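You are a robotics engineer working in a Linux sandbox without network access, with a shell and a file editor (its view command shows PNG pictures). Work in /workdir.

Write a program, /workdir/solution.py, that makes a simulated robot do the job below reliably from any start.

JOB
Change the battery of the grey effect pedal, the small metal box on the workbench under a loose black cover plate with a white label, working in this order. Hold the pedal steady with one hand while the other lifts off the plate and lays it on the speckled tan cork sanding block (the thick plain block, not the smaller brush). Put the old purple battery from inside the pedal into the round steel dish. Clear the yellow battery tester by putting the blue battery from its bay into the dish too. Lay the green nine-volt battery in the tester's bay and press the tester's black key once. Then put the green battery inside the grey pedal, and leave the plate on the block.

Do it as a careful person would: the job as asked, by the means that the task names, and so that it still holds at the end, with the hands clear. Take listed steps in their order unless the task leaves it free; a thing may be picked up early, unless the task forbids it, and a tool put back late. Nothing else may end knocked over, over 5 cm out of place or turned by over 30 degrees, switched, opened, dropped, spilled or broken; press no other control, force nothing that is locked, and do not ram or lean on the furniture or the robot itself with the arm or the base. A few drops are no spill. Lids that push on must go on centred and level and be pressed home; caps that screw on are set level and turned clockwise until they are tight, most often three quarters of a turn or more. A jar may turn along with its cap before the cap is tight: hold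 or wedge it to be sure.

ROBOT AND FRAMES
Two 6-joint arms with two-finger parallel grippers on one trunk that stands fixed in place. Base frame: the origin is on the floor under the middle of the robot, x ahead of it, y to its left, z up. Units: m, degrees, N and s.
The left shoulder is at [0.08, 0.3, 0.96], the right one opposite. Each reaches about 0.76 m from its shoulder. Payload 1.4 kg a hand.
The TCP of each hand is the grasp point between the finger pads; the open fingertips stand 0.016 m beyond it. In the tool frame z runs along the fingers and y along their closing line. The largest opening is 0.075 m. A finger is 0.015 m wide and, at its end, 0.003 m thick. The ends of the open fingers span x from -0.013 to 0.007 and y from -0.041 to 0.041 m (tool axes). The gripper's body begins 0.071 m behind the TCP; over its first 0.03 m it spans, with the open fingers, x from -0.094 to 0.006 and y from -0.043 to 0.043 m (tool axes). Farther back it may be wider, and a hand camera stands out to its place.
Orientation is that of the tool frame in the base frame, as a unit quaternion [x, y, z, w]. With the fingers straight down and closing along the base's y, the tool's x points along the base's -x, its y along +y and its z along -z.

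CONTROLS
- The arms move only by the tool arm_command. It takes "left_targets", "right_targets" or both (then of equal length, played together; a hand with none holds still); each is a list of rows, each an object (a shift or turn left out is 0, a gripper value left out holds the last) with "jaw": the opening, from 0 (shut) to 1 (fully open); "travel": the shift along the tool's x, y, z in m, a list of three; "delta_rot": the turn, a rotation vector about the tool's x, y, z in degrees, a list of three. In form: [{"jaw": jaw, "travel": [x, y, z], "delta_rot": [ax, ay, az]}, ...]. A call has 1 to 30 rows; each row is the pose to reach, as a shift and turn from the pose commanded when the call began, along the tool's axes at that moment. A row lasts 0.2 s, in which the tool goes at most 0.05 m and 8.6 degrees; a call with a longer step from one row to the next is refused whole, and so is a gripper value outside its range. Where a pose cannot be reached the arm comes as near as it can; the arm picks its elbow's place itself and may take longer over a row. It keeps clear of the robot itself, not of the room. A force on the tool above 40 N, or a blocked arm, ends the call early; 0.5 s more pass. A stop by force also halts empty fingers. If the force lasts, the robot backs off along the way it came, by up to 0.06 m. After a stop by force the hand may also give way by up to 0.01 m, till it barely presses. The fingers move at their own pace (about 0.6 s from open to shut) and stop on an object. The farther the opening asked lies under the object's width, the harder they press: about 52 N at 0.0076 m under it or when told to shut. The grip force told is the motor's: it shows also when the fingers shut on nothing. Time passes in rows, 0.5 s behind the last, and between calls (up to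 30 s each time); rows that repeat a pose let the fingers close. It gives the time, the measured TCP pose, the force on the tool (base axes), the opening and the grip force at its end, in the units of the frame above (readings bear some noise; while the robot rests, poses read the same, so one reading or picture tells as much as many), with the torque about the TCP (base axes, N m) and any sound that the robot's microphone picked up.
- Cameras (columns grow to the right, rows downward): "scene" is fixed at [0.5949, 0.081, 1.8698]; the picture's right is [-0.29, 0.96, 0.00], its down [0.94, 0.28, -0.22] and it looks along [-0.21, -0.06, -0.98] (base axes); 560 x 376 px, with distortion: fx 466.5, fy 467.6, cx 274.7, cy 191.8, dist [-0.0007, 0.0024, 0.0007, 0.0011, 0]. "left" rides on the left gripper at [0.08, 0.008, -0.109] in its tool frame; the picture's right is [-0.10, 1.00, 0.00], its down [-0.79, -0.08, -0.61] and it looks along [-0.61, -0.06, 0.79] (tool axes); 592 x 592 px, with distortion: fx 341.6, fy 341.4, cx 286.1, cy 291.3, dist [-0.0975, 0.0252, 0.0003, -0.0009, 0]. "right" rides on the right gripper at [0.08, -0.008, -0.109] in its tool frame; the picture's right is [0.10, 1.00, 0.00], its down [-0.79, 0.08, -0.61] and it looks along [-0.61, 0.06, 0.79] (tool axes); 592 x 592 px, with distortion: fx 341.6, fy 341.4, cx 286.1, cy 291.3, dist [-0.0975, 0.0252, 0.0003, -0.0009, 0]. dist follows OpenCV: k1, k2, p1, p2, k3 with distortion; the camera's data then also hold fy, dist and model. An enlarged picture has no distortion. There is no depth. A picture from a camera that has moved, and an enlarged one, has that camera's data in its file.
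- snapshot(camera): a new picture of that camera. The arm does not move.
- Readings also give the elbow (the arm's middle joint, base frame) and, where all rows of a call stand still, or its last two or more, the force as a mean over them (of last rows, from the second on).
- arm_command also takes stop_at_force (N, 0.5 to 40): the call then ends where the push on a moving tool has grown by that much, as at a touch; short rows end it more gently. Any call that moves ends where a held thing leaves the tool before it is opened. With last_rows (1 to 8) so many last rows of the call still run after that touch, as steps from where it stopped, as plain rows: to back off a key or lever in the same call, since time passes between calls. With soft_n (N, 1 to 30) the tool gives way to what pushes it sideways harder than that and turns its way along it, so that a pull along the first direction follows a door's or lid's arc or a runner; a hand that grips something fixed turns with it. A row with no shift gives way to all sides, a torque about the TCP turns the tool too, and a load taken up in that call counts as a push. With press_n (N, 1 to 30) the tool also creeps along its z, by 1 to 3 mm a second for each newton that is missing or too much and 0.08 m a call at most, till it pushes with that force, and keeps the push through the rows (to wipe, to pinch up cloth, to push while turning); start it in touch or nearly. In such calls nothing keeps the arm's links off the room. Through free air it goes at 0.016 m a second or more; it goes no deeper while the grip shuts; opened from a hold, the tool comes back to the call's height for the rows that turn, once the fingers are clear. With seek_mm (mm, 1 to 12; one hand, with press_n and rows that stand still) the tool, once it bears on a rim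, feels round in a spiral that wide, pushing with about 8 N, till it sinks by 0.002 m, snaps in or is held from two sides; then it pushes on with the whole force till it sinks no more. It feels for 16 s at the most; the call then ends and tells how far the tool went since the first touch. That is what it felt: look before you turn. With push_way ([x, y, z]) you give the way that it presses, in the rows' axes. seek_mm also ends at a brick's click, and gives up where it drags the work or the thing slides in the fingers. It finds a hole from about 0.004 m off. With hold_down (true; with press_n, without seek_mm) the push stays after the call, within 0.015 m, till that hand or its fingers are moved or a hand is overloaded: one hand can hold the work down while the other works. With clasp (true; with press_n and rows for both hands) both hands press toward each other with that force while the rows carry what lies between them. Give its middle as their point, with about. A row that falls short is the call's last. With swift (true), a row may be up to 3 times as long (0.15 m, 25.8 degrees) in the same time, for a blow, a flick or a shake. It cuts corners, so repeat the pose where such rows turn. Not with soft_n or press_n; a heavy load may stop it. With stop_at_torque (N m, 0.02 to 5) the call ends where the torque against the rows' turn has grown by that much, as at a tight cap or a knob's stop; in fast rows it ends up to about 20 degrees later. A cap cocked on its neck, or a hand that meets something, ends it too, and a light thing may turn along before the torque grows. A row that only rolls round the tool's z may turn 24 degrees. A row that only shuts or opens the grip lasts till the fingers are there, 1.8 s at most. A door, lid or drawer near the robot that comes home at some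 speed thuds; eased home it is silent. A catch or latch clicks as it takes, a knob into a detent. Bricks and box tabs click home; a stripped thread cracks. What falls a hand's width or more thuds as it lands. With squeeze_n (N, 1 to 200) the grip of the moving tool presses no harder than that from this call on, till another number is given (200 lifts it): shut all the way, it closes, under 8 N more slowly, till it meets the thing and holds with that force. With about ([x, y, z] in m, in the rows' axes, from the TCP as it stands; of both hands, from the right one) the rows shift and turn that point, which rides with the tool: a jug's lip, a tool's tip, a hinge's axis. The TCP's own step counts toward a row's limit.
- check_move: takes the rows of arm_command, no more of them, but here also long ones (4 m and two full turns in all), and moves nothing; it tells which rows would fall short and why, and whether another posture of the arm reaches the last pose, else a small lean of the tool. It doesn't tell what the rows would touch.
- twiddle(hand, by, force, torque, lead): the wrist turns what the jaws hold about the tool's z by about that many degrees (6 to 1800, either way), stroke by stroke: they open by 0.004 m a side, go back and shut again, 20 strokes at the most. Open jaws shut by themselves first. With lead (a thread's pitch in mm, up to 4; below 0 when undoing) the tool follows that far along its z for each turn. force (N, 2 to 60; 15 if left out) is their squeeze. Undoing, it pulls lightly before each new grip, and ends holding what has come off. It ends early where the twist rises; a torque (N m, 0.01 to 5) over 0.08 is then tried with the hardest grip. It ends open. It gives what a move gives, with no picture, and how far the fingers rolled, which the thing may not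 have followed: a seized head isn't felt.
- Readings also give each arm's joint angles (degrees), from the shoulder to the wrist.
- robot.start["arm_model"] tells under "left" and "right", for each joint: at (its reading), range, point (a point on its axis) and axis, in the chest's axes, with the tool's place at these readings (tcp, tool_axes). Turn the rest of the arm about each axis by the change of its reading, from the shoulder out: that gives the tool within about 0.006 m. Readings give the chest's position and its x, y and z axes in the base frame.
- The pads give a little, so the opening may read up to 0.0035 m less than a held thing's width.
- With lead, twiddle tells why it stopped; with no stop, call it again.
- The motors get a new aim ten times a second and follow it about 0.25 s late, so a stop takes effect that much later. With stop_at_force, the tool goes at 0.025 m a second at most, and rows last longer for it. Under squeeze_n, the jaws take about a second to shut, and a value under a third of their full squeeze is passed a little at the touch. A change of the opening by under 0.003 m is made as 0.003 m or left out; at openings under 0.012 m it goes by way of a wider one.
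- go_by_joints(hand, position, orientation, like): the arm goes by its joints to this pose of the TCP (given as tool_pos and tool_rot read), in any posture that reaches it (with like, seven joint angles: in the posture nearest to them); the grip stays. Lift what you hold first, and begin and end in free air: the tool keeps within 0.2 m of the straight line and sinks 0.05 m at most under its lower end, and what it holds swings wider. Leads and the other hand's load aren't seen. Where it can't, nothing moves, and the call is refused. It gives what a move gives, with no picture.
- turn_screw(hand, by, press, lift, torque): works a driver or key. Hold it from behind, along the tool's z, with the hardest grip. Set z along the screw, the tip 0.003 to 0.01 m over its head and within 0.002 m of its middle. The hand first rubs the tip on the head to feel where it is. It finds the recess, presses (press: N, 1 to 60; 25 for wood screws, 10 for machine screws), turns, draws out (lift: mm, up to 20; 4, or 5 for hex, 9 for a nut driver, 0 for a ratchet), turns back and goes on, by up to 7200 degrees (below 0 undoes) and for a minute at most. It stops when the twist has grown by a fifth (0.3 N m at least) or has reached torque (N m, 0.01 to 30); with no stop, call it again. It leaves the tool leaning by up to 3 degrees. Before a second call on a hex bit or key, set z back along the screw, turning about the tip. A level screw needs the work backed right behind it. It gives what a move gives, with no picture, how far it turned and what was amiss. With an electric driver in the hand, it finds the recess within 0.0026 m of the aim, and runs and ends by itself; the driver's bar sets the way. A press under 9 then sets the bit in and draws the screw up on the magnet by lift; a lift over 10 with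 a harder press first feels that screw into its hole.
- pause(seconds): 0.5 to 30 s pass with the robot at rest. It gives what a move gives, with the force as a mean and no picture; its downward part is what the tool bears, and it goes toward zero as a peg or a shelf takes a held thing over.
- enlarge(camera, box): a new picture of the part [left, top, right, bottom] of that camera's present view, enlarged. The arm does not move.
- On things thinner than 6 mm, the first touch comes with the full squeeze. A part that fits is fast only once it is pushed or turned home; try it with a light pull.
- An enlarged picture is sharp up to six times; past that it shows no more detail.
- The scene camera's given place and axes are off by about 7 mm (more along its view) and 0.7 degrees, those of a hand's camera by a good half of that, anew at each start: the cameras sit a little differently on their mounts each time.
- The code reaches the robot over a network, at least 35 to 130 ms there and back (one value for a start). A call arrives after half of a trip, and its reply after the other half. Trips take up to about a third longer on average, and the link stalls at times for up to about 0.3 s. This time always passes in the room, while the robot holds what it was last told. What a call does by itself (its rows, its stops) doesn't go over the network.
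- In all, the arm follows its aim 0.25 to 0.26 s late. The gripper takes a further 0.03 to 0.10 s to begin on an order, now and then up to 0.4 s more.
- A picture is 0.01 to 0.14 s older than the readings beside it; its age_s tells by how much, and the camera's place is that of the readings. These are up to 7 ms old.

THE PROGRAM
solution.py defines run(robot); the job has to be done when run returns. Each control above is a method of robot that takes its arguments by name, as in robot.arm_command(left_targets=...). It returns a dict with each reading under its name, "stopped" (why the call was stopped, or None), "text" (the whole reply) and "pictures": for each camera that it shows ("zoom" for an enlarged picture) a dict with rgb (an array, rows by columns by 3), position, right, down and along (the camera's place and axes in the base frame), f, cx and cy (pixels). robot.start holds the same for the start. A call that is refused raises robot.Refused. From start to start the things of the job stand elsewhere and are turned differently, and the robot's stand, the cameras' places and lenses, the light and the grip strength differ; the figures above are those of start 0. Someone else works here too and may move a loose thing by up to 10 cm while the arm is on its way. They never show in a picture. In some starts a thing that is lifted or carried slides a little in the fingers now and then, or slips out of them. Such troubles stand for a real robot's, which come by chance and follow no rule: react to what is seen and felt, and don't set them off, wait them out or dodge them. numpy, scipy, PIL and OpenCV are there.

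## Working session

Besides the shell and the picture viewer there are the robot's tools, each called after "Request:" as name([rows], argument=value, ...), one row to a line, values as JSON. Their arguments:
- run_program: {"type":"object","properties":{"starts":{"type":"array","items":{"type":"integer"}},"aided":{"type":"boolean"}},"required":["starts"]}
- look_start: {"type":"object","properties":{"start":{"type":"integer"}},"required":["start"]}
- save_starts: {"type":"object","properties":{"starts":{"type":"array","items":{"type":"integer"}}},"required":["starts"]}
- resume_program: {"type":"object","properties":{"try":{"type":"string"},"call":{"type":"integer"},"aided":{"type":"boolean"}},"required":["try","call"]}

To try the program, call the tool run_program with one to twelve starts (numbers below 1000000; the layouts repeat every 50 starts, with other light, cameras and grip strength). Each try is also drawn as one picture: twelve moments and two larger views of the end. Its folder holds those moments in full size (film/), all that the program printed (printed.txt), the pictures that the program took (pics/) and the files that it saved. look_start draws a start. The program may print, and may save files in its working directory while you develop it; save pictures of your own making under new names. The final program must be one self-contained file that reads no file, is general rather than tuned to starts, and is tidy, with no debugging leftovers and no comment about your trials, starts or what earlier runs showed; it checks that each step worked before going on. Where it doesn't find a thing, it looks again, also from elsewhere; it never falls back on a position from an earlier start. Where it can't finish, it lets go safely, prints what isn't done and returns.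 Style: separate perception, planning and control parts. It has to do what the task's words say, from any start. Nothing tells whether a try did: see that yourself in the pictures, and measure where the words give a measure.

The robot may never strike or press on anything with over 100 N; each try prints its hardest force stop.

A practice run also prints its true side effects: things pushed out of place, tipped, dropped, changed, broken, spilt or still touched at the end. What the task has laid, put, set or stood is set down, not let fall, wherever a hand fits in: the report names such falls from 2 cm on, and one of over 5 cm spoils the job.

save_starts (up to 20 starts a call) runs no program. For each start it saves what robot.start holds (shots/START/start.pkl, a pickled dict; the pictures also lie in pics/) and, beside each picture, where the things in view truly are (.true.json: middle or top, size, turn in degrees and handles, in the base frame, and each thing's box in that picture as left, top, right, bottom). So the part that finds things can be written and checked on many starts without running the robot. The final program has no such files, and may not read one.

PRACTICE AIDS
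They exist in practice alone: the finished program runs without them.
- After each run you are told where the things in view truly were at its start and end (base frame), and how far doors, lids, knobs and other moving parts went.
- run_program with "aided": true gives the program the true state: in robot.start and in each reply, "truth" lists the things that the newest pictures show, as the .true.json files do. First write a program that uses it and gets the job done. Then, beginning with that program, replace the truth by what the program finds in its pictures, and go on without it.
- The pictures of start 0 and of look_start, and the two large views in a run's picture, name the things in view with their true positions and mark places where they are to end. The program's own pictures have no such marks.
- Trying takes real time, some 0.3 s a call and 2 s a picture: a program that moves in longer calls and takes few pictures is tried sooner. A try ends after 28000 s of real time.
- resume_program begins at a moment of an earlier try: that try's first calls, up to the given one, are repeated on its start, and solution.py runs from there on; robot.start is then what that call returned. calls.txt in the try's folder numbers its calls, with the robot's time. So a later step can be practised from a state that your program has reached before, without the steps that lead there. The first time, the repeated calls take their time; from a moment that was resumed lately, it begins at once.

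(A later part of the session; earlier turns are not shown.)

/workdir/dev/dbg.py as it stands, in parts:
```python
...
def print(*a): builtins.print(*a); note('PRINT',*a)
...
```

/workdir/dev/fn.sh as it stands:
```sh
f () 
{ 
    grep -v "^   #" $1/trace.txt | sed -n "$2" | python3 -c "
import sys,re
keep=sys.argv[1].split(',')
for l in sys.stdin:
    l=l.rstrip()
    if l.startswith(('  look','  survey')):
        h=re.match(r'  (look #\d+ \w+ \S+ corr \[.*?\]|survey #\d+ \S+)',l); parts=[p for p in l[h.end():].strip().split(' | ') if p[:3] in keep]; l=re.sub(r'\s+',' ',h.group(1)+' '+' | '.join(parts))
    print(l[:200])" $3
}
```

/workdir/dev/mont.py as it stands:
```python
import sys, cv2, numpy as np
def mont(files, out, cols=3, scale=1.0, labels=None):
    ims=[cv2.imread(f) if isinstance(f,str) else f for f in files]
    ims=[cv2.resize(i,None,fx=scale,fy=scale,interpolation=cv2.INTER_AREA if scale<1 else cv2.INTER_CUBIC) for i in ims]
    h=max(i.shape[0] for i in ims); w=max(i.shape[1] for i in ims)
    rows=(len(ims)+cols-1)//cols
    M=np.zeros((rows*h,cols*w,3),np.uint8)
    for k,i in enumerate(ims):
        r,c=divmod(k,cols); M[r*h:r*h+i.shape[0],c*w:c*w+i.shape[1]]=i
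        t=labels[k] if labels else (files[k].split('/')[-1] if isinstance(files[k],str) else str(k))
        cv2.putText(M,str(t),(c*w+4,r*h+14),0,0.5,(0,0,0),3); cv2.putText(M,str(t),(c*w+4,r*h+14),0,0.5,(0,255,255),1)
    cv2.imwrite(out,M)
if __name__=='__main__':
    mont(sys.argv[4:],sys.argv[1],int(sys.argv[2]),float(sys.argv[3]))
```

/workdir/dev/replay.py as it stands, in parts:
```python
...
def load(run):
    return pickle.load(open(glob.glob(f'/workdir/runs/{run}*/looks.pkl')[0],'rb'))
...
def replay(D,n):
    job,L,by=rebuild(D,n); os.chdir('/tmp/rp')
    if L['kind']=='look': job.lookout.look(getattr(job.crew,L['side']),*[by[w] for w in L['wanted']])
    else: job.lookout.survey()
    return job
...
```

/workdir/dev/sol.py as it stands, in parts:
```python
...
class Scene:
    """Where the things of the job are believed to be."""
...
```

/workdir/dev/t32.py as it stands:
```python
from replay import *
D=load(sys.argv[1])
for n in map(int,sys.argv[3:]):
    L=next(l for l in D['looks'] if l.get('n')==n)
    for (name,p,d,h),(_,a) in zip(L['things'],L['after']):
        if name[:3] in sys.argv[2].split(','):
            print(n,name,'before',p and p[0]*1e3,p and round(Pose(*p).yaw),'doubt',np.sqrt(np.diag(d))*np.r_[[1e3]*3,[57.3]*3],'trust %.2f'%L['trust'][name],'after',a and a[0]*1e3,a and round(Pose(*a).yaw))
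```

Request:
run_program(starts=[7,15,16,17,18,19,20,21], aided=true)

```text
start 7: the program ran to its end; ended at 370 s after 198 calls; force stops 0; side effects: none; picture: runs/019_start7/film.png
truly, at the start (base frame, m): grey effect pedal middle [0.47, -0.02, 0.904], turned 0.0 degrees; pedal base plate middle [0.445, -0.014, 0.929], turned 0.0 degrees; sanding block middle [0.398, 0.261, 0.895], turned 146.0 degrees; old nine-volt battery middle [0.498, -0.021, 0.904], turned -90.0 degrees; steel parts dish middle [0.55, 0.15, 0.901], turned -90.0 degrees; blue nine-volt battery middle [0.502, -0.175, 0.902], turned -90.0 degrees; green nine-volt battery middle [0.425, -0.187, 0.888], turned -85.0 degrees; tester bay top [0.502, -0.173, 0.894], turned -90.0 degrees; battery test key middle [0.502, -0.235, 0.909], slid to -0.0 (shut 0.0, open 0.002); battery tester middle [0.52, -0.2, 0.893], turned -90.0 degrees; grey pedal jack middle [0.446, -0.059, 0.902], turned to 0.0 degrees (shut 0.0, open 8.0); pot holding block middle [0.675, 0.305, 0.895], turned -90.0 degrees; red hookup wire middle [0.675, 0.288, 0.908], turned -90.0 degrees; desoldering wick middle [0.691, 0.164, 0.884], turned -20.0 degrees; volume pot middle [0.675, 0.32, 0.903], turned -90.0 degrees; red plectrum middle [0.664, 0.095, 0.881], turned -60.0 degrees
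truly, at the end (base frame, m): grey effect pedal middle [0.47, -0.02, 0.904], turned 0.0 degrees; pedal base plate middle [0.402, 0.262, 0.911], turned -33.0 degrees; sanding block middle [0.398, 0.261, 0.895], turned 146.0 degrees; old nine-volt battery middle [0.533, 0.133, 0.902], turned -31.0 degrees; steel parts dish middle [0.55, 0.15, 0.901], turned -90.0 degrees; blue nine-volt battery middle [0.553, 0.177, 0.902], turned -31.0 degrees; green nine-volt battery middle [0.501, -0.019, 0.904], turned -90.0 degrees; tester bay top [0.504, -0.173, 0.894], turned -90.0 degrees; battery test key middle [0.503, -0.234, 0.909], slid to -0.0 (shut 0.0, open 0.002); battery tester middle [0.521, -0.2, 0.893], turned -90.0 degrees; grey pedal jack middle [0.446, -0.059, 0.902], turned to 0.0 degrees (shut 0.0, open 8.0); volume pot middle [0.675, 0.32, 0.903], turned -90.0 degrees; pot holding block middle [0.675, 0.305, 0.895], turned -90.0 degrees; red hookup wire middle [0.675, 0.288, 0.908], turned -90.0 degrees
truly, parts that move: battery test key slides from 0 (shut) to 2 (open) mm: -0 at the start, -0 to 2 on the way, -0 at the end; grey pedal jack turns from 0 (shut) to 8 (open) degrees: 0 at the start, 0 to 0 on the way, 0 at the end; top bench drawer slides from 0 (shut) to 360 (open) mm: 0 at the start, 0 to 0 on the way, 0 at the end
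Trying again: the green battery is not where it was.
The battery is changed.
real time 482

start 15: the program ran to its end; ended at 321 s after 175 calls; force stops 0; side effects: none; picture: runs/019_start15/film.png
truly, at the start (base frame, m): grey effect pedal middle [0.47, -0.02, 0.904], turned 0.0 degrees; pedal base plate middle [0.445, -0.014, 0.929], turned 0.0 degrees; sanding block middle [0.388, 0.197, 0.895], turned -22.0 degrees; old nine-volt battery middle [0.498, -0.021, 0.904], turned -90.0 degrees; steel parts dish middle [0.55, 0.15, 0.901], turned -90.0 degrees; blue nine-volt battery middle [0.502, -0.175, 0.902], turned -90.0 degrees; green nine-volt battery middle [0.363, -0.116, 0.888], turned -16.0 degrees; tester bay top [0.502, -0.173, 0.894], turned -90.0 degrees; battery test key middle [0.502, -0.235, 0.909], slid to -0.0 (shut 0.0, open 0.002); battery tester middle [0.52, -0.2, 0.893], turned -90.0 degrees; grey pedal jack middle [0.446, -0.059, 0.902], turned to 0.0 degrees (shut 0.0, open 8.0); pot holding block middle [0.675, 0.305, 0.895], turned -90.0 degrees; volume pot middle [0.675, 0.32, 0.903], turned -90.0 degrees; red hookup wire middle [0.675, 0.288, 0.908], turned -90.0 degrees; desoldering wick middle [0.691, 0.164, 0.884], turned -20.0 degrees; scorched soldering board middle [0.715, 0.315, 0.883], turned -90.0 degrees
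truly, at the end (base frame, m): grey effect pedal middle [0.471, -0.02, 0.904], turned 0.0 degrees; pedal base plate middle [0.39, 0.199, 0.911], turned -21.0 degrees; sanding block middle [0.388, 0.197, 0.895], turned -22.0 degrees; old nine-volt battery middle [0.568, 0.132, 0.902], turned 28.0 degrees; steel parts dish middle [0.55, 0.15, 0.901], turned -90.0 degrees; blue nine-volt battery middle [0.53, 0.156, 0.902], turned -150.0 degrees; green nine-volt battery middle [0.501, -0.02, 0.904], turned -91.0 degrees; tester bay top [0.504, -0.173, 0.894], turned -91.0 degrees; battery test key middle [0.502, -0.234, 0.909], slid to -0.0 (shut 0.0, open 0.002); battery tester middle [0.521, -0.199, 0.893], turned -91.0 degrees; grey pedal jack middle [0.447, -0.059, 0.902], turned to 0.0 degrees (shut 0.0, open 8.0); volume pot middle [0.675, 0.32, 0.903], turned -90.0 degrees; pot holding block middle [0.675, 0.305, 0.895], turned -90.0 degrees; red hookup wire middle [0.675, 0.288, 0.908], turned -90.0 degrees; spare guitar neck middle [0.678, -0.459, 0.89], turned -90.0 degrees
truly, parts that move: battery test key slides from 0 (shut) to 2 (open) mm: -0 at the start, -0 to 2 on the way, -0 at the end; grey pedal jack turns from 0 (shut) to 8 (open) degrees: 0 at the start, 0 to 0 on the way, 0 at the end; top bench drawer slides from 0 (shut) to 360 (open) mm: 0 at the start, 0 to 0 on the way, 0 at the end
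The battery is changed.
real time 452

start 16: the program ran to its end; ended at 327 s after 190 calls; force stops 0; side effects: none; picture: runs/019_start16/film.png
truly, at the start (base frame, m): grey effect pedal middle [0.47, -0.02, 0.904], turned 0.0 degrees; pedal base plate middle [0.445, -0.014, 0.929], turned 0.0 degrees; sanding block middle [0.394, 0.18, 0.895], turned -169.0 degrees; old nine-volt battery middle [0.498, -0.021, 0.904], turned -90.0 degrees; steel parts dish middle [0.55, 0.15, 0.901], turned -90.0 degrees; blue nine-volt battery middle [0.502, -0.175, 0.902], turned -90.0 degrees; green nine-volt battery middle [0.443, -0.164, 0.888], turned -87.0 degrees; tester bay top [0.502, -0.173, 0.894], turned -90.0 degrees; battery test key middle [0.502, -0.235, 0.909], slid to -0.0 (shut 0.0, open 0.002); battery tester middle [0.52, -0.2, 0.893], turned -90.0 degrees; grey pedal jack middle [0.446, -0.059, 0.902], turned to 0.0 degrees (shut 0.0, open 8.0); pot holding block middle [0.675, 0.305, 0.895], turned -90.0 degrees; volume pot middle [0.675, 0.32, 0.903], turned -90.0 degrees; red hookup wire middle [0.675, 0.288, 0.908], turned -90.0 degrees; desoldering wick middle [0.691, 0.164, 0.884], turned -20.0 degrees; scorched soldering board middle [0.715, 0.315, 0.883], turned -90.0 degrees
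truly, at the end (base frame, m): grey effect pedal middle [0.469, -0.02, 0.904], turned 0.0 degrees; pedal base plate middle [0.395, 0.179, 0.911], turned 11.0 degrees; old nine-volt battery middle [0.533, 0.133, 0.902], turned -60.0 degrees; steel parts dish middle [0.55, 0.15, 0.901], turned -90.0 degrees; blue nine-volt battery middle [0.584, 0.157, 0.902], turned -60.0 degrees; green nine-volt battery middle [0.502, -0.019, 0.904], turned -90.0 degrees; tester bay top [0.504, -0.173, 0.894], turned -90.0 degrees; battery test key middle [0.504, -0.235, 0.909], slid to -0.0 (shut 0.0, open 0.002); battery tester middle [0.522, -0.2, 0.893], turned -90.0 degrees; grey pedal jack middle [0.446, -0.059, 0.902], turned to 0.0 degrees (shut 0.0, open 8.0); volume pot middle [0.675, 0.32, 0.903], turned -90.0 degrees; pot holding block middle [0.675, 0.305, 0.895], turned -90.0 degrees; red hookup wire middle [0.675, 0.288, 0.908], turned -90.0 degrees
truly, parts that move: battery test key slides from 0 (shut) to 2 (open) mm: -0 at the start, -0 to 2 on the way, -0 at the end; grey pedal jack turns from 0 (shut) to 8 (open) degrees: 0 at the start, 0 to 0 on the way, 0 at the end; top bench drawer slides from 0 (shut) to 360 (open) mm: 0 at the start, 0 to 0 on the way, 0 at the end
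The battery is changed.
real time 424

start 17: the program ran to its end; ended at 357 s after 192 calls; force stops 0; side effects: none; picture: runs/019_start17/film.png
truly, at the start (base frame, m): grey effect pedal middle [0.47, 0.03, 0.904], turned 0.0 degrees; pedal base plate middle [0.445, 0.036, 0.929], turned 0.0 degrees; sanding block middle [0.389, 0.186, 0.895], turned -160.0 degrees; old nine-volt battery middle [0.498, 0.029, 0.904], turned -90.0 degrees; steel parts dish middle [0.55, 0.2, 0.901], turned -90.0 degrees; blue nine-volt battery middle [0.502, -0.125, 0.902], turned -90.0 degrees; green nine-volt battery middle [0.474, -0.036, 0.888], turned -174.0 degrees; tester bay top [0.502, -0.123, 0.894], turned -90.0 degrees; battery test key middle [0.502, -0.185, 0.909], slid to -0.0 (shut 0.0, open 0.002); battery tester middle [0.52, -0.15, 0.893], turned -90.0 degrees; top bench drawer middle [0.535, -0.57, 0.76], slid to 0.0 (shut 0.0, open 0.36); pot holding block middle [0.675, 0.355, 0.895], turned -90.0 degrees; red hookup wire middle [0.675, 0.338, 0.908], turned -90.0 degrees; desoldering wick middle [0.691, 0.214, 0.884], turned -20.0 degrees; volume pot middle [0.675, 0.37, 0.903], turned -90.0 degrees; red plectrum middle [0.664, 0.145, 0.881], turned -60.0 degrees
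truly, at the end (base frame, m): grey effect pedal middle [0.47, 0.03, 0.904], turned 1.0 degrees; pedal base plate middle [0.388, 0.186, 0.911], turned 20.0 degrees; sanding block middle [0.389, 0.186, 0.895], turned -160.0 degrees; old nine-volt battery middle [0.555, 0.172, 0.902], turned 1.0 degrees; steel parts dish middle [0.55, 0.2, 0.901], turned -90.0 degrees; blue nine-volt battery middle [0.523, 0.2, 0.902], turned -148.0 degrees; green nine-volt battery middle [0.499, 0.029, 0.904], turned -91.0 degrees; tester bay top [0.5, -0.123, 0.894], turned -89.0 degrees; battery test key middle [0.5, -0.185, 0.909], slid to -0.0 (shut 0.0, open 0.002); battery tester middle [0.518, -0.149, 0.893], turned -89.0 degrees; grey pedal jack middle [0.446, -0.009, 0.902], turned to 0.0 degrees (shut 0.0, open 8.0); volume pot middle [0.675, 0.37, 0.903], turned -90.0 degrees; red hookup wire middle [0.675, 0.338, 0.908], turned -90.0 degrees; pot holding block middle [0.675, 0.355, 0.895], turned -90.0 degrees
truly, parts that move: battery test key slides from 0 (shut) to 2 (open) mm: -0 at the start, -0 to 2 on the way, -0 at the end; top bench drawer slides from 0 (shut) to 360 (open) mm: 0 at the start, 0 to 0 on the way, 0 at the end; grey pedal jack turns from 0 (shut) to 8 (open) degrees: 0 at the start, 0 to 0 on the way, 0 at the end
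The battery is changed.
real time 481

start 18: the program ran to its end; ended at 331 s after 186 calls; force stops 0; side effects: none; picture: runs/019_start18/film.png
truly, at the start (base frame, m): grey effect pedal middle [0.47, -0.02, 0.904], turned 0.0 degrees; pedal base plate middle [0.445, -0.014, 0.929], turned 0.0 degrees; sanding block middle [0.384, 0.15, 0.895], turned -26.0 degrees; old nine-volt battery middle [0.498, -0.021, 0.904], turned -90.0 degrees; steel parts dish middle [0.55, 0.15, 0.901], turned -90.0 degrees; blue nine-volt battery middle [0.502, -0.175, 0.902], turned -90.0 degrees; green nine-volt battery middle [0.376, -0.177, 0.888], turned -40.0 degrees; tester bay top [0.502, -0.173, 0.894], turned -90.0 degrees; battery test key middle [0.502, -0.235, 0.909], slid to -0.0 (shut 0.0, open 0.002); battery tester middle [0.52, -0.2, 0.893], turned -90.0 degrees; grey pedal jack middle [0.446, -0.059, 0.902], turned to 0.0 degrees (shut 0.0, open 8.0); top bench drawer middle [0.535, -0.62, 0.76], slid to 0.0 (shut 0.0, open 0.36); spare guitar neck middle [0.678, -0.459, 0.89], turned -90.0 degrees; red plectrum middle [0.664, 0.095, 0.881], turned -60.0 degrees; blue plectrum middle [0.66, 0.059, 0.881], turned 10.0 degrees
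truly, at the end (base frame, m): grey effect pedal middle [0.471, -0.02, 0.904], turned 0.0 degrees; pedal base plate middle [0.39, 0.149, 0.911], turned -25.0 degrees; sanding block middle [0.384, 0.15, 0.895], turned -26.0 degrees; old nine-volt battery middle [0.533, 0.132, 0.902], turned -29.0 degrees; steel parts dish middle [0.55, 0.15, 0.901], turned -90.0 degrees; blue nine-volt battery middle [0.575, 0.152, 0.902], turned -60.0 degrees; green nine-volt battery middle [0.501, -0.019, 0.904], turned -90.0 degrees; tester bay top [0.501, -0.174, 0.894], turned -89.0 degrees; battery test key middle [0.502, -0.236, 0.909], slid to -0.0 (shut 0.0, open 0.002); battery tester middle [0.519, -0.201, 0.893], turned -89.0 degrees; grey pedal jack middle [0.447, -0.059, 0.902], turned to 0.0 degrees (shut 0.0, open 8.0); volume pot middle [0.675, 0.32, 0.903], turned -90.0 degrees; pot holding block middle [0.675, 0.305, 0.895], turned -90.0 degrees; red hookup wire middle [0.675, 0.288, 0.908], turned -90.0 degrees
truly, parts that move: battery test key slides from 0 (shut) to 2 (open) mm: -0 at the start, -0 to 2 on the way, -0 at the end; grey pedal jack turns from 0 (shut) to 8 (open) degrees: 0 at the start, 0 to 0 on the way, 0 at the end; top bench drawer slides from 0 (shut) to 360 (open) mm: 0 at the start, 0 to 0 on the way, 0 at the end
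Trying again: the blue battery slipped out of the right hand.
The battery is changed.
real time 436

start 19: the program ran to its end; ended at 401 s after 221 calls; force stops 0; side effects: none; picture: runs/019_start19/film.png
truly, at the start (base frame, m): grey effect pedal middle [0.42, -0.02, 0.904], turned 0.0 degrees; pedal base plate middle [0.395, -0.014, 0.929], turned 0.0 degrees; sanding block middle [0.391, 0.091, 0.895], turned -44.0 degrees; old nine-volt battery middle [0.448, -0.021, 0.904], turned -90.0 degrees; steel parts dish middle [0.489, 0.268, 0.901], turned -85.0 degrees; blue nine-volt battery middle [0.452, -0.175, 0.902], turned -90.0 degrees; green nine-volt battery middle [0.385, -0.114, 0.888], turned 148.0 degrees; tester bay top [0.452, -0.173, 0.894], turned -90.0 degrees; battery test key middle [0.452, -0.235, 0.909], slid to -0.0 (shut 0.0, open 0.002); volume pot middle [0.625, 0.32, 0.903], turned -90.0 degrees; red hookup wire middle [0.625, 0.288, 0.908], turned -90.0 degrees; pot holding block middle [0.625, 0.305, 0.895], turned -90.0 degrees; desoldering wick middle [0.641, 0.164, 0.884], turned -20.0 degrees; battery tester middle [0.47, -0.2, 0.893], turned -90.0 degrees; scorched soldering board middle [0.665, 0.315, 0.883], turned -90.0 degrees; red plectrum middle [0.614, 0.095, 0.881], turned -60.0 degrees
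truly, at the end (base frame, m): grey effect pedal middle [0.421, -0.02, 0.904], turned 0.0 degrees; pedal base plate middle [0.39, 0.091, 0.911], turned -45.0 degrees; sanding block middle [0.391, 0.091, 0.895], turned -44.0 degrees; old nine-volt battery middle [0.512, 0.25, 0.902], turned 29.0 degrees; steel parts dish middle [0.489, 0.268, 0.901], turned -84.0 degrees; blue nine-volt battery middle [0.47, 0.282, 0.902], turned 29.0 degrees; green nine-volt battery middle [0.452, -0.02, 0.904], turned -90.0 degrees; tester bay top [0.451, -0.174, 0.894], turned -90.0 degrees; battery test key middle [0.451, -0.236, 0.909], slid to -0.0 (shut 0.0, open 0.002); battery tester middle [0.469, -0.201, 0.893], turned -90.0 degrees; grey pedal jack middle [0.397, -0.059, 0.902], turned to 0.0 degrees (shut 0.0, open 8.0); volume pot middle [0.625, 0.32, 0.903], turned -90.0 degrees; pot holding block middle [0.625, 0.305, 0.895], turned -90.0 degrees; red hookup wire middle [0.625, 0.288, 0.908], turned -90.0 degrees; spare guitar neck middle [0.628, -0.459, 0.89], turned -90.0 degrees; scorched soldering board middle [0.665, 0.315, 0.883], turned -90.0 degrees
truly, parts that move: battery test key slides from 0 (shut) to 2 (open) mm: -0 at the start, -0 to 2 on the way, -0 at the end; top bench drawer slides from 0 (shut) to 360 (open) mm: 0 at the start, 0 to 0 on the way, 0 at the end; grey pedal jack turns from 0 (shut) to 8 (open) degrees: 0 at the start, 0 to 0 on the way, 0 at the end
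Trying again: the purple battery slipped out of the left hand.
The battery is changed.
real time 495

start 20: the program ran to its end; ended at 313 s after 157 calls; force stops 0; side effects: none; picture: runs/019_start20/film.png
truly, at the start (base frame, m): grey effect pedal middle [0.42, -0.02, 0.904], turned 0.0 degrees; pedal base plate middle [0.395, -0.014, 0.929], turned 0.0 degrees; sanding block middle [0.342, 0.228, 0.895], turned 37.0 degrees; old nine-volt battery middle [0.448, -0.021, 0.904], turned -90.0 degrees; steel parts dish middle [0.5, 0.15, 0.901], turned -90.0 degrees; blue nine-volt battery middle [0.452, -0.175, 0.902], turned -90.0 degrees; green nine-volt battery middle [0.314, -0.131, 0.888], turned 164.0 degrees; tester bay top [0.452, -0.173, 0.894], turned -90.0 degrees; battery test key middle [0.452, -0.235, 0.909], slid to -0.0 (shut 0.0, open 0.002); pot holding block middle [0.625, 0.305, 0.895], turned -90.0 degrees; battery tester middle [0.47, -0.2, 0.893], turned -90.0 degrees; desoldering wick middle [0.641, 0.164, 0.884], turned -20.0 degrees; scorched soldering board middle [0.665, 0.315, 0.883], turned -90.0 degrees; red plectrum middle [0.614, 0.095, 0.881], turned -60.0 degrees; top bench drawer middle [0.485, -0.62, 0.76], slid to 0.0 (shut 0.0, open 0.36); blue plectrum middle [0.61, 0.059, 0.881], turned 10.0 degrees
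truly, at the end (base frame, m): grey effect pedal middle [0.421, -0.02, 0.904], turned 0.0 degrees; pedal base plate middle [0.344, 0.23, 0.911], turned 38.0 degrees; sanding block middle [0.342, 0.228, 0.895], turned 37.0 degrees; old nine-volt battery middle [0.518, 0.131, 0.902], turned 29.0 degrees; steel parts dish middle [0.5, 0.15, 0.901], turned -90.0 degrees; blue nine-volt battery middle [0.477, 0.152, 0.902], turned -118.0 degrees; green nine-volt battery middle [0.453, -0.019, 0.904], turned -90.0 degrees; tester bay top [0.452, -0.173, 0.894], turned -90.0 degrees; battery test key middle [0.452, -0.234, 0.909], slid to -0.0 (shut 0.0, open 0.002); battery tester middle [0.47, -0.199, 0.893], turned -90.0 degrees; grey pedal jack middle [0.397, -0.059, 0.902], turned to -0.0 degrees (shut 0.0, open 8.0); volume pot middle [0.625, 0.32, 0.903], turned -90.0 degrees; pot holding block middle [0.625, 0.305, 0.895], turned -90.0 degrees; red hookup wire middle [0.625, 0.288, 0.908], turned -90.0 degrees; spare guitar neck middle [0.628, -0.459, 0.89], turned -90.0 degrees; scorched soldering board middle [0.665, 0.315, 0.883], turned -90.0 degrees
truly, parts that move: battery test key slides from 0 (shut) to 2 (open) mm: -0 at the start, -0 to 2 on the way, -0 at the end; top bench drawer slides from 0 (shut) to 360 (open) mm: 0 at the start, 0 to 0 on the way, 0 at the end; grey pedal jack turns from 0 (shut) to 8 (open) degrees: 0 at the start, 0 to 0 on the way, -0 at the end
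The battery is changed.
real time 439

start 21: the program ran to its end; ended at 287 s after 162 calls; force stops 0; side effects: none; picture: runs/019_start21/film.png
truly, at the start (base frame, m): grey effect pedal middle [0.42, -0.02, 0.904], turned 0.0 degrees; pedal base plate middle [0.395, -0.014, 0.929], turned 0.0 degrees; sanding block middle [0.345, 0.19, 0.895], turned -64.0 degrees; old nine-volt battery middle [0.448, -0.021, 0.904], turned -90.0 degrees; steel parts dish middle [0.5, 0.15, 0.901], turned -90.0 degrees; blue nine-volt battery middle [0.452, -0.175, 0.902], turned -90.0 degrees; green nine-volt battery middle [0.385, -0.168, 0.888], turned -52.0 degrees; tester bay top [0.452, -0.173, 0.894], turned -90.0 degrees; battery test key middle [0.452, -0.235, 0.909], slid to -0.0 (shut 0.0, open 0.002); volume pot middle [0.625, 0.32, 0.903], turned -90.0 degrees; red hookup wire middle [0.625, 0.288, 0.908], turned -90.0 degrees; pot holding block middle [0.625, 0.305, 0.895], turned -90.0 degrees; battery tester middle [0.47, -0.2, 0.893], turned -90.0 degrees; desoldering wick middle [0.641, 0.164, 0.884], turned -20.0 degrees; scorched soldering board middle [0.665, 0.315, 0.883], turned -90.0 degrees; grey pedal jack middle [0.396, -0.059, 0.902], turned to 0.0 degrees (shut 0.0, open 8.0)
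truly, at the end (base frame, m): grey effect pedal middle [0.42, -0.02, 0.904], turned 0.0 degrees; pedal base plate middle [0.345, 0.192, 0.911], turned -64.0 degrees; sanding block middle [0.345, 0.19, 0.895], turned -64.0 degrees; old nine-volt battery middle [0.519, 0.171, 0.902], turned -61.0 degrees; steel parts dish middle [0.5, 0.15, 0.901], turned -90.0 degrees; blue nine-volt battery middle [0.484, 0.136, 0.902], turned -60.0 degrees; green nine-volt battery middle [0.451, -0.02, 0.904], turned -89.0 degrees; tester bay top [0.454, -0.175, 0.894], turned -89.0 degrees; battery test key middle [0.454, -0.237, 0.909], slid to -0.0 (shut 0.0, open 0.002); battery tester middle [0.472, -0.202, 0.893], turned -89.0 degrees; grey pedal jack middle [0.397, -0.059, 0.902], turned to 0.0 degrees (shut 0.0, open 8.0); volume pot middle [0.625, 0.32, 0.903], turned -90.0 degrees; pot holding block middle [0.625, 0.305, 0.895], turned -90.0 degrees; red hookup wire middle [0.625, 0.288, 0.908], turned -90.0 degrees; spare guitar neck middle [0.628, -0.459, 0.89], turned -90.0 degrees; scorched soldering board middle [0.665, 0.315, 0.883], turned -90.0 degrees
truly, parts that move: battery test key slides from 0 (shut) to 2 (open) mm: -0 at the start, -0 to 2 on the way, -0 at the end; grey pedal jack turns from 0 (shut) to 8 (open) degrees: 0 at the start, 0 to 0 on the way, 0 at the end; top bench drawer slides from 0 (shut) to 360 (open) mm: 0 at the start, 0 to 0 on the way, 0 at the end
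The battery is changed.
real time 394
```

```bash
cd /workdir/runs; . ../dev/fn.sh; sed -n '/approach left plate/,/approach left block/p' 019_start7/trace.txt | cut -c1-118 | tail -17; f 019_start7 '1,$p' gre,tes | grep -B6 -A1 "PRINT Trying" | cut -c1-170; for r in 18 19; do grep -B8 -A6 "PRINT Trying" 019_start$r/trace.txt | grep "approach\|stopped\|jaw=0\|look #" | cut -c1-130; done
```

```text
   #38 t=79 left rows=3  [382.3  -9.2 934.5] w=74.9 g=0 F= [-4.3  4.2 -1.4]
  look #39 left 1.3s corr [-0.2 -0.1 -0.5 -0.   0.   0. ] pla 0.86/205 e[0.1 2.8 0.5]1 | ped 0.82/124 e[1.5 2.  0. ]1 
   #40 t=81 left rows=2  [384.6  -6.5 934.8] w=74.9 g=0 F= [-7.6  7.7 -3.2]
   #41 t=82 left rows=2  [383.   -6.8 935.1] w=74.9 g=0 F= [-4.5  5.2 -2.6]
   #42 t=83 left rows=2  [382.9  -7.2 935.5] w=74.9 g=0 F= [-4.   4.  -1.8]
   #43 t=84 left rows=2  [382.9  -7.3 935.5] w=74.9 g=0 F= [-3.4  3.3 -1.5]
   #44 t=85 left rows=3  [390.7  -8.2 935.7] w=74.9 g=0 F= [-6.   5.7 -2.2]
  look #45 left 1.2s corr [-0.1 -0.3  0.2  0.  -0.  -0. ] pla 0.85/204 e[0.1 2.8 0.5]1 | ped 0.81/118 e[1.4 2.  0. ]0 
   #46 t=88 left rows=2  [390.8  -8.2 935.8] w=74.9 g=0 F= [-5.1  2.9 -1.8]
   #47 t=89 left rows=2  [390.8  -8.1 936.2] w=74.9 g=0 F= [-1.1  2.3  0.4]
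   #48 t=90 left rows=2  [394.1  -8.6 935.5] w=74.9 g=0 F= [-4.5  4.  -1.4]
  look #49 left 1.1s corr [ 0.   0.1 -0.2  0.   0.   0. ] pla 0.85/201 e[0.1 2.5 0.5]1 | ped 0.80/116 e[1.4 1.8 0. ]0 
   #50 t=92 left rows=1 jaw=0.0 [394.6  -8.3 935.7] w=71.3 g=52 F= [-3.9  3.   0. ]
   #51 t=94 left rows=3  [393.6  -7.  954.2] w=71.3 g=52 F= [-4.6  4.3 -2.8]
  look #52 left 1.4s corr [ 0.7 -0.9 -0.3 -0.   0.1  0.1] pla* 0.88/185 e[-0.5  1.3  0.7]0 | ped 0.94/35 e[1.1 2.  0. 
     grip [-49.1  -0.3  24.9]  yaw 0 pitch 19 roll 2 load tilt [-0.7  0.3]
 approach left block cost 0.08 at [351.2 291.7 918.6] yaw -33 pitch 20 roll 2 open 75
MOVE green battery
INSPECT green battery
look #134 right 1.2s corr [ 2.5 -1.6 0.9 0.3 -0.2 0. ] tes 0.88/200 e[ 0.4 2.1 -0. ]-0 | gre 0.97/50 e[1. 3.9 0.5]-179
 plan 2.1s ('right green battery cost 1.09 at [ 426.4 -186.8  905.6] yaw -84 pitch -10 roll 0 open 40', '->', 'tester', '')
 approach right green battery cost 1.09 at [ 426.4 -186.8  905.6] yaw -84 pitch -10 roll 0 open 40
look #137 right 3.0s corr [-0.5 0. 0.3 -0. 0.1 -0. ] tes 0.91/190 e[ 0.6 2.1 -0. ]-0 | gre 0.98/50 e[0.1 1.7 0.5]-0
PRINT Trying again: the green battery is not where it was.
survey #139 2.1s tes 0.69/220 e[ 0.6 2.1 -0. ]-0 | gre 0.93/40 e[0.1 1.7 0.5]-0
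   #101 t=185 right rows=1 jaw=0.0 [ 500.4 -176.6  916.6] w=43.7 g=50 F= [-1.3 -0.5  2.6]
  look #103 right 0.5s corr [-0.6 -0.  -1.  -0.1 -0.  -0.2] ped 0.89/67 e[-3.9 15.2  0. ]-0 | tes 0.81/92 e[-4.7 15.1 -0. ]-0 | bl
 approach right bench cost 0.97 at [403.5 231.4 908.3] yaw 60 pitch 46 roll -1 open 52
   #104 t=190 right rows=24  [ 511.6 -133.3  975.9] w=0.0 g=40 F= [ 0.3 -0.3 -0.1] stopped=stopped in row 6 (right hand): the held
   #105 t=191 right rows=1 jaw=0.0 [ 511.6 -133.3  975.9] w=0.0 g=39 F= [0.1 0.7 0. ]
  look #107 right 1.5s corr [-0.4  0.8 -0.1  0.3  0.  -0. ] ped 0.95/182 e[-3.5 15.1  0. ]-0 | tes 0.91/200 e[-4.6 15.4 -0. ]-0 | 
  look #109 right 0.7s corr [ 0.8 -0.3 -0.6  0.1  0.1  0. ] ped 0.94/153 e[-3.6 15.1  0. ]-1 | tes 0.90/220 e[-4.9 15.3  0. ]-0 | 
  look #76 left 0.9s corr [ 0.5  0.4 -0.3 -0.  -0.   0. ] pla 0.90/51 e[ -8.5 -10.6   0.2]1 | ped 0.86/195 e[ -7.9 -10.5   0. ]-0 
   #78 t=146 left rows=1 jaw=0.0 [446.3 -32.8 926.7] w=25.0 g=50 F= [ 2.1 -0.2  1.8]
   #79 t=148 left rows=6  [446.1 -32.8 965. ] w=0.0 g=39 F= [ 0.4  0.1 -0.1] stopped=stopped in row 6 (left hand): the held thing 
   #80 t=149 left rows=1 jaw=0.0 [446.3 -32.5 965.3] w=0.0 g=39 F= [0.  0.7 0.5]
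  look #83 right 0.9s corr [ 0.1  0.1 -0.5  0.3 -0.2  0. ] pla 0.98/163 e[ -8.6 -10.5   0.2]0 | ped 0.86/200 e[-7.9 -9.7  0. ]-0 |
```

```bash
cd /workdir; OMP_NUM_THREADS=1 python3 dev/t32.py 019_start7 gre 134 137 | grep -v PRINT; cd runs; python3 ../dev/mont.py ../view/a.png 2 0.6 019_start7/v134_right.jpg 019_start7/v137_right.jpg; cd ..; cat > dev/t33.py <<'E'
from replay import *
import replay as rp
f0=Scene._adopt
def ad(s,t,p,d): builtins.print('adopt',t.name,p.p*1e3,round(p.yaw),p.R[2].round(2)); f0(s,t,p,d)
Scene._adopt=ad
f1=Scene.find
def fi(s,t,*a,**k): builtins.print('find',t.name,a[3:],k); return f1(s,t,*a,**k)
Scene.find=fi
D=load(sys.argv[1])
for n in sys.argv[2:]: replay(D,int(n))
E
OMP_NUM_THREADS=1 timeout 100 python3 dev/t33.py 019_start7 137 | cut -c1-300
```

```text
134 green battery before [ 427.  -183.1  888.5] 96 doubt [0.8 0.8 0.  0.  0.  0.8] trust 0.00 after [ 426.  -183.1  888.5] 96
137 green battery before [ 426.3 -186.1  888.5] -84 doubt [0.8 0.8 0.  0.  0.  0.8] trust 0.97 after [ 436.1 -117.3  888.5] -85
find green battery (0.67,) {}
adopt green battery [ 435.7 -114.3  888.5] 95 [-0. -0.  1.]
  look #137 right 2.4s corr [-0.6  0.1  0.3 -0.   0.  -0. ] ped? 0.97/13 e[-0.2  1.2  0. ]0 | tes 0.90/190 e[ 0.7  2.1 -0. ]-0 | gre 0.98/50 e[0.1 1.7 0.5]-0
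```

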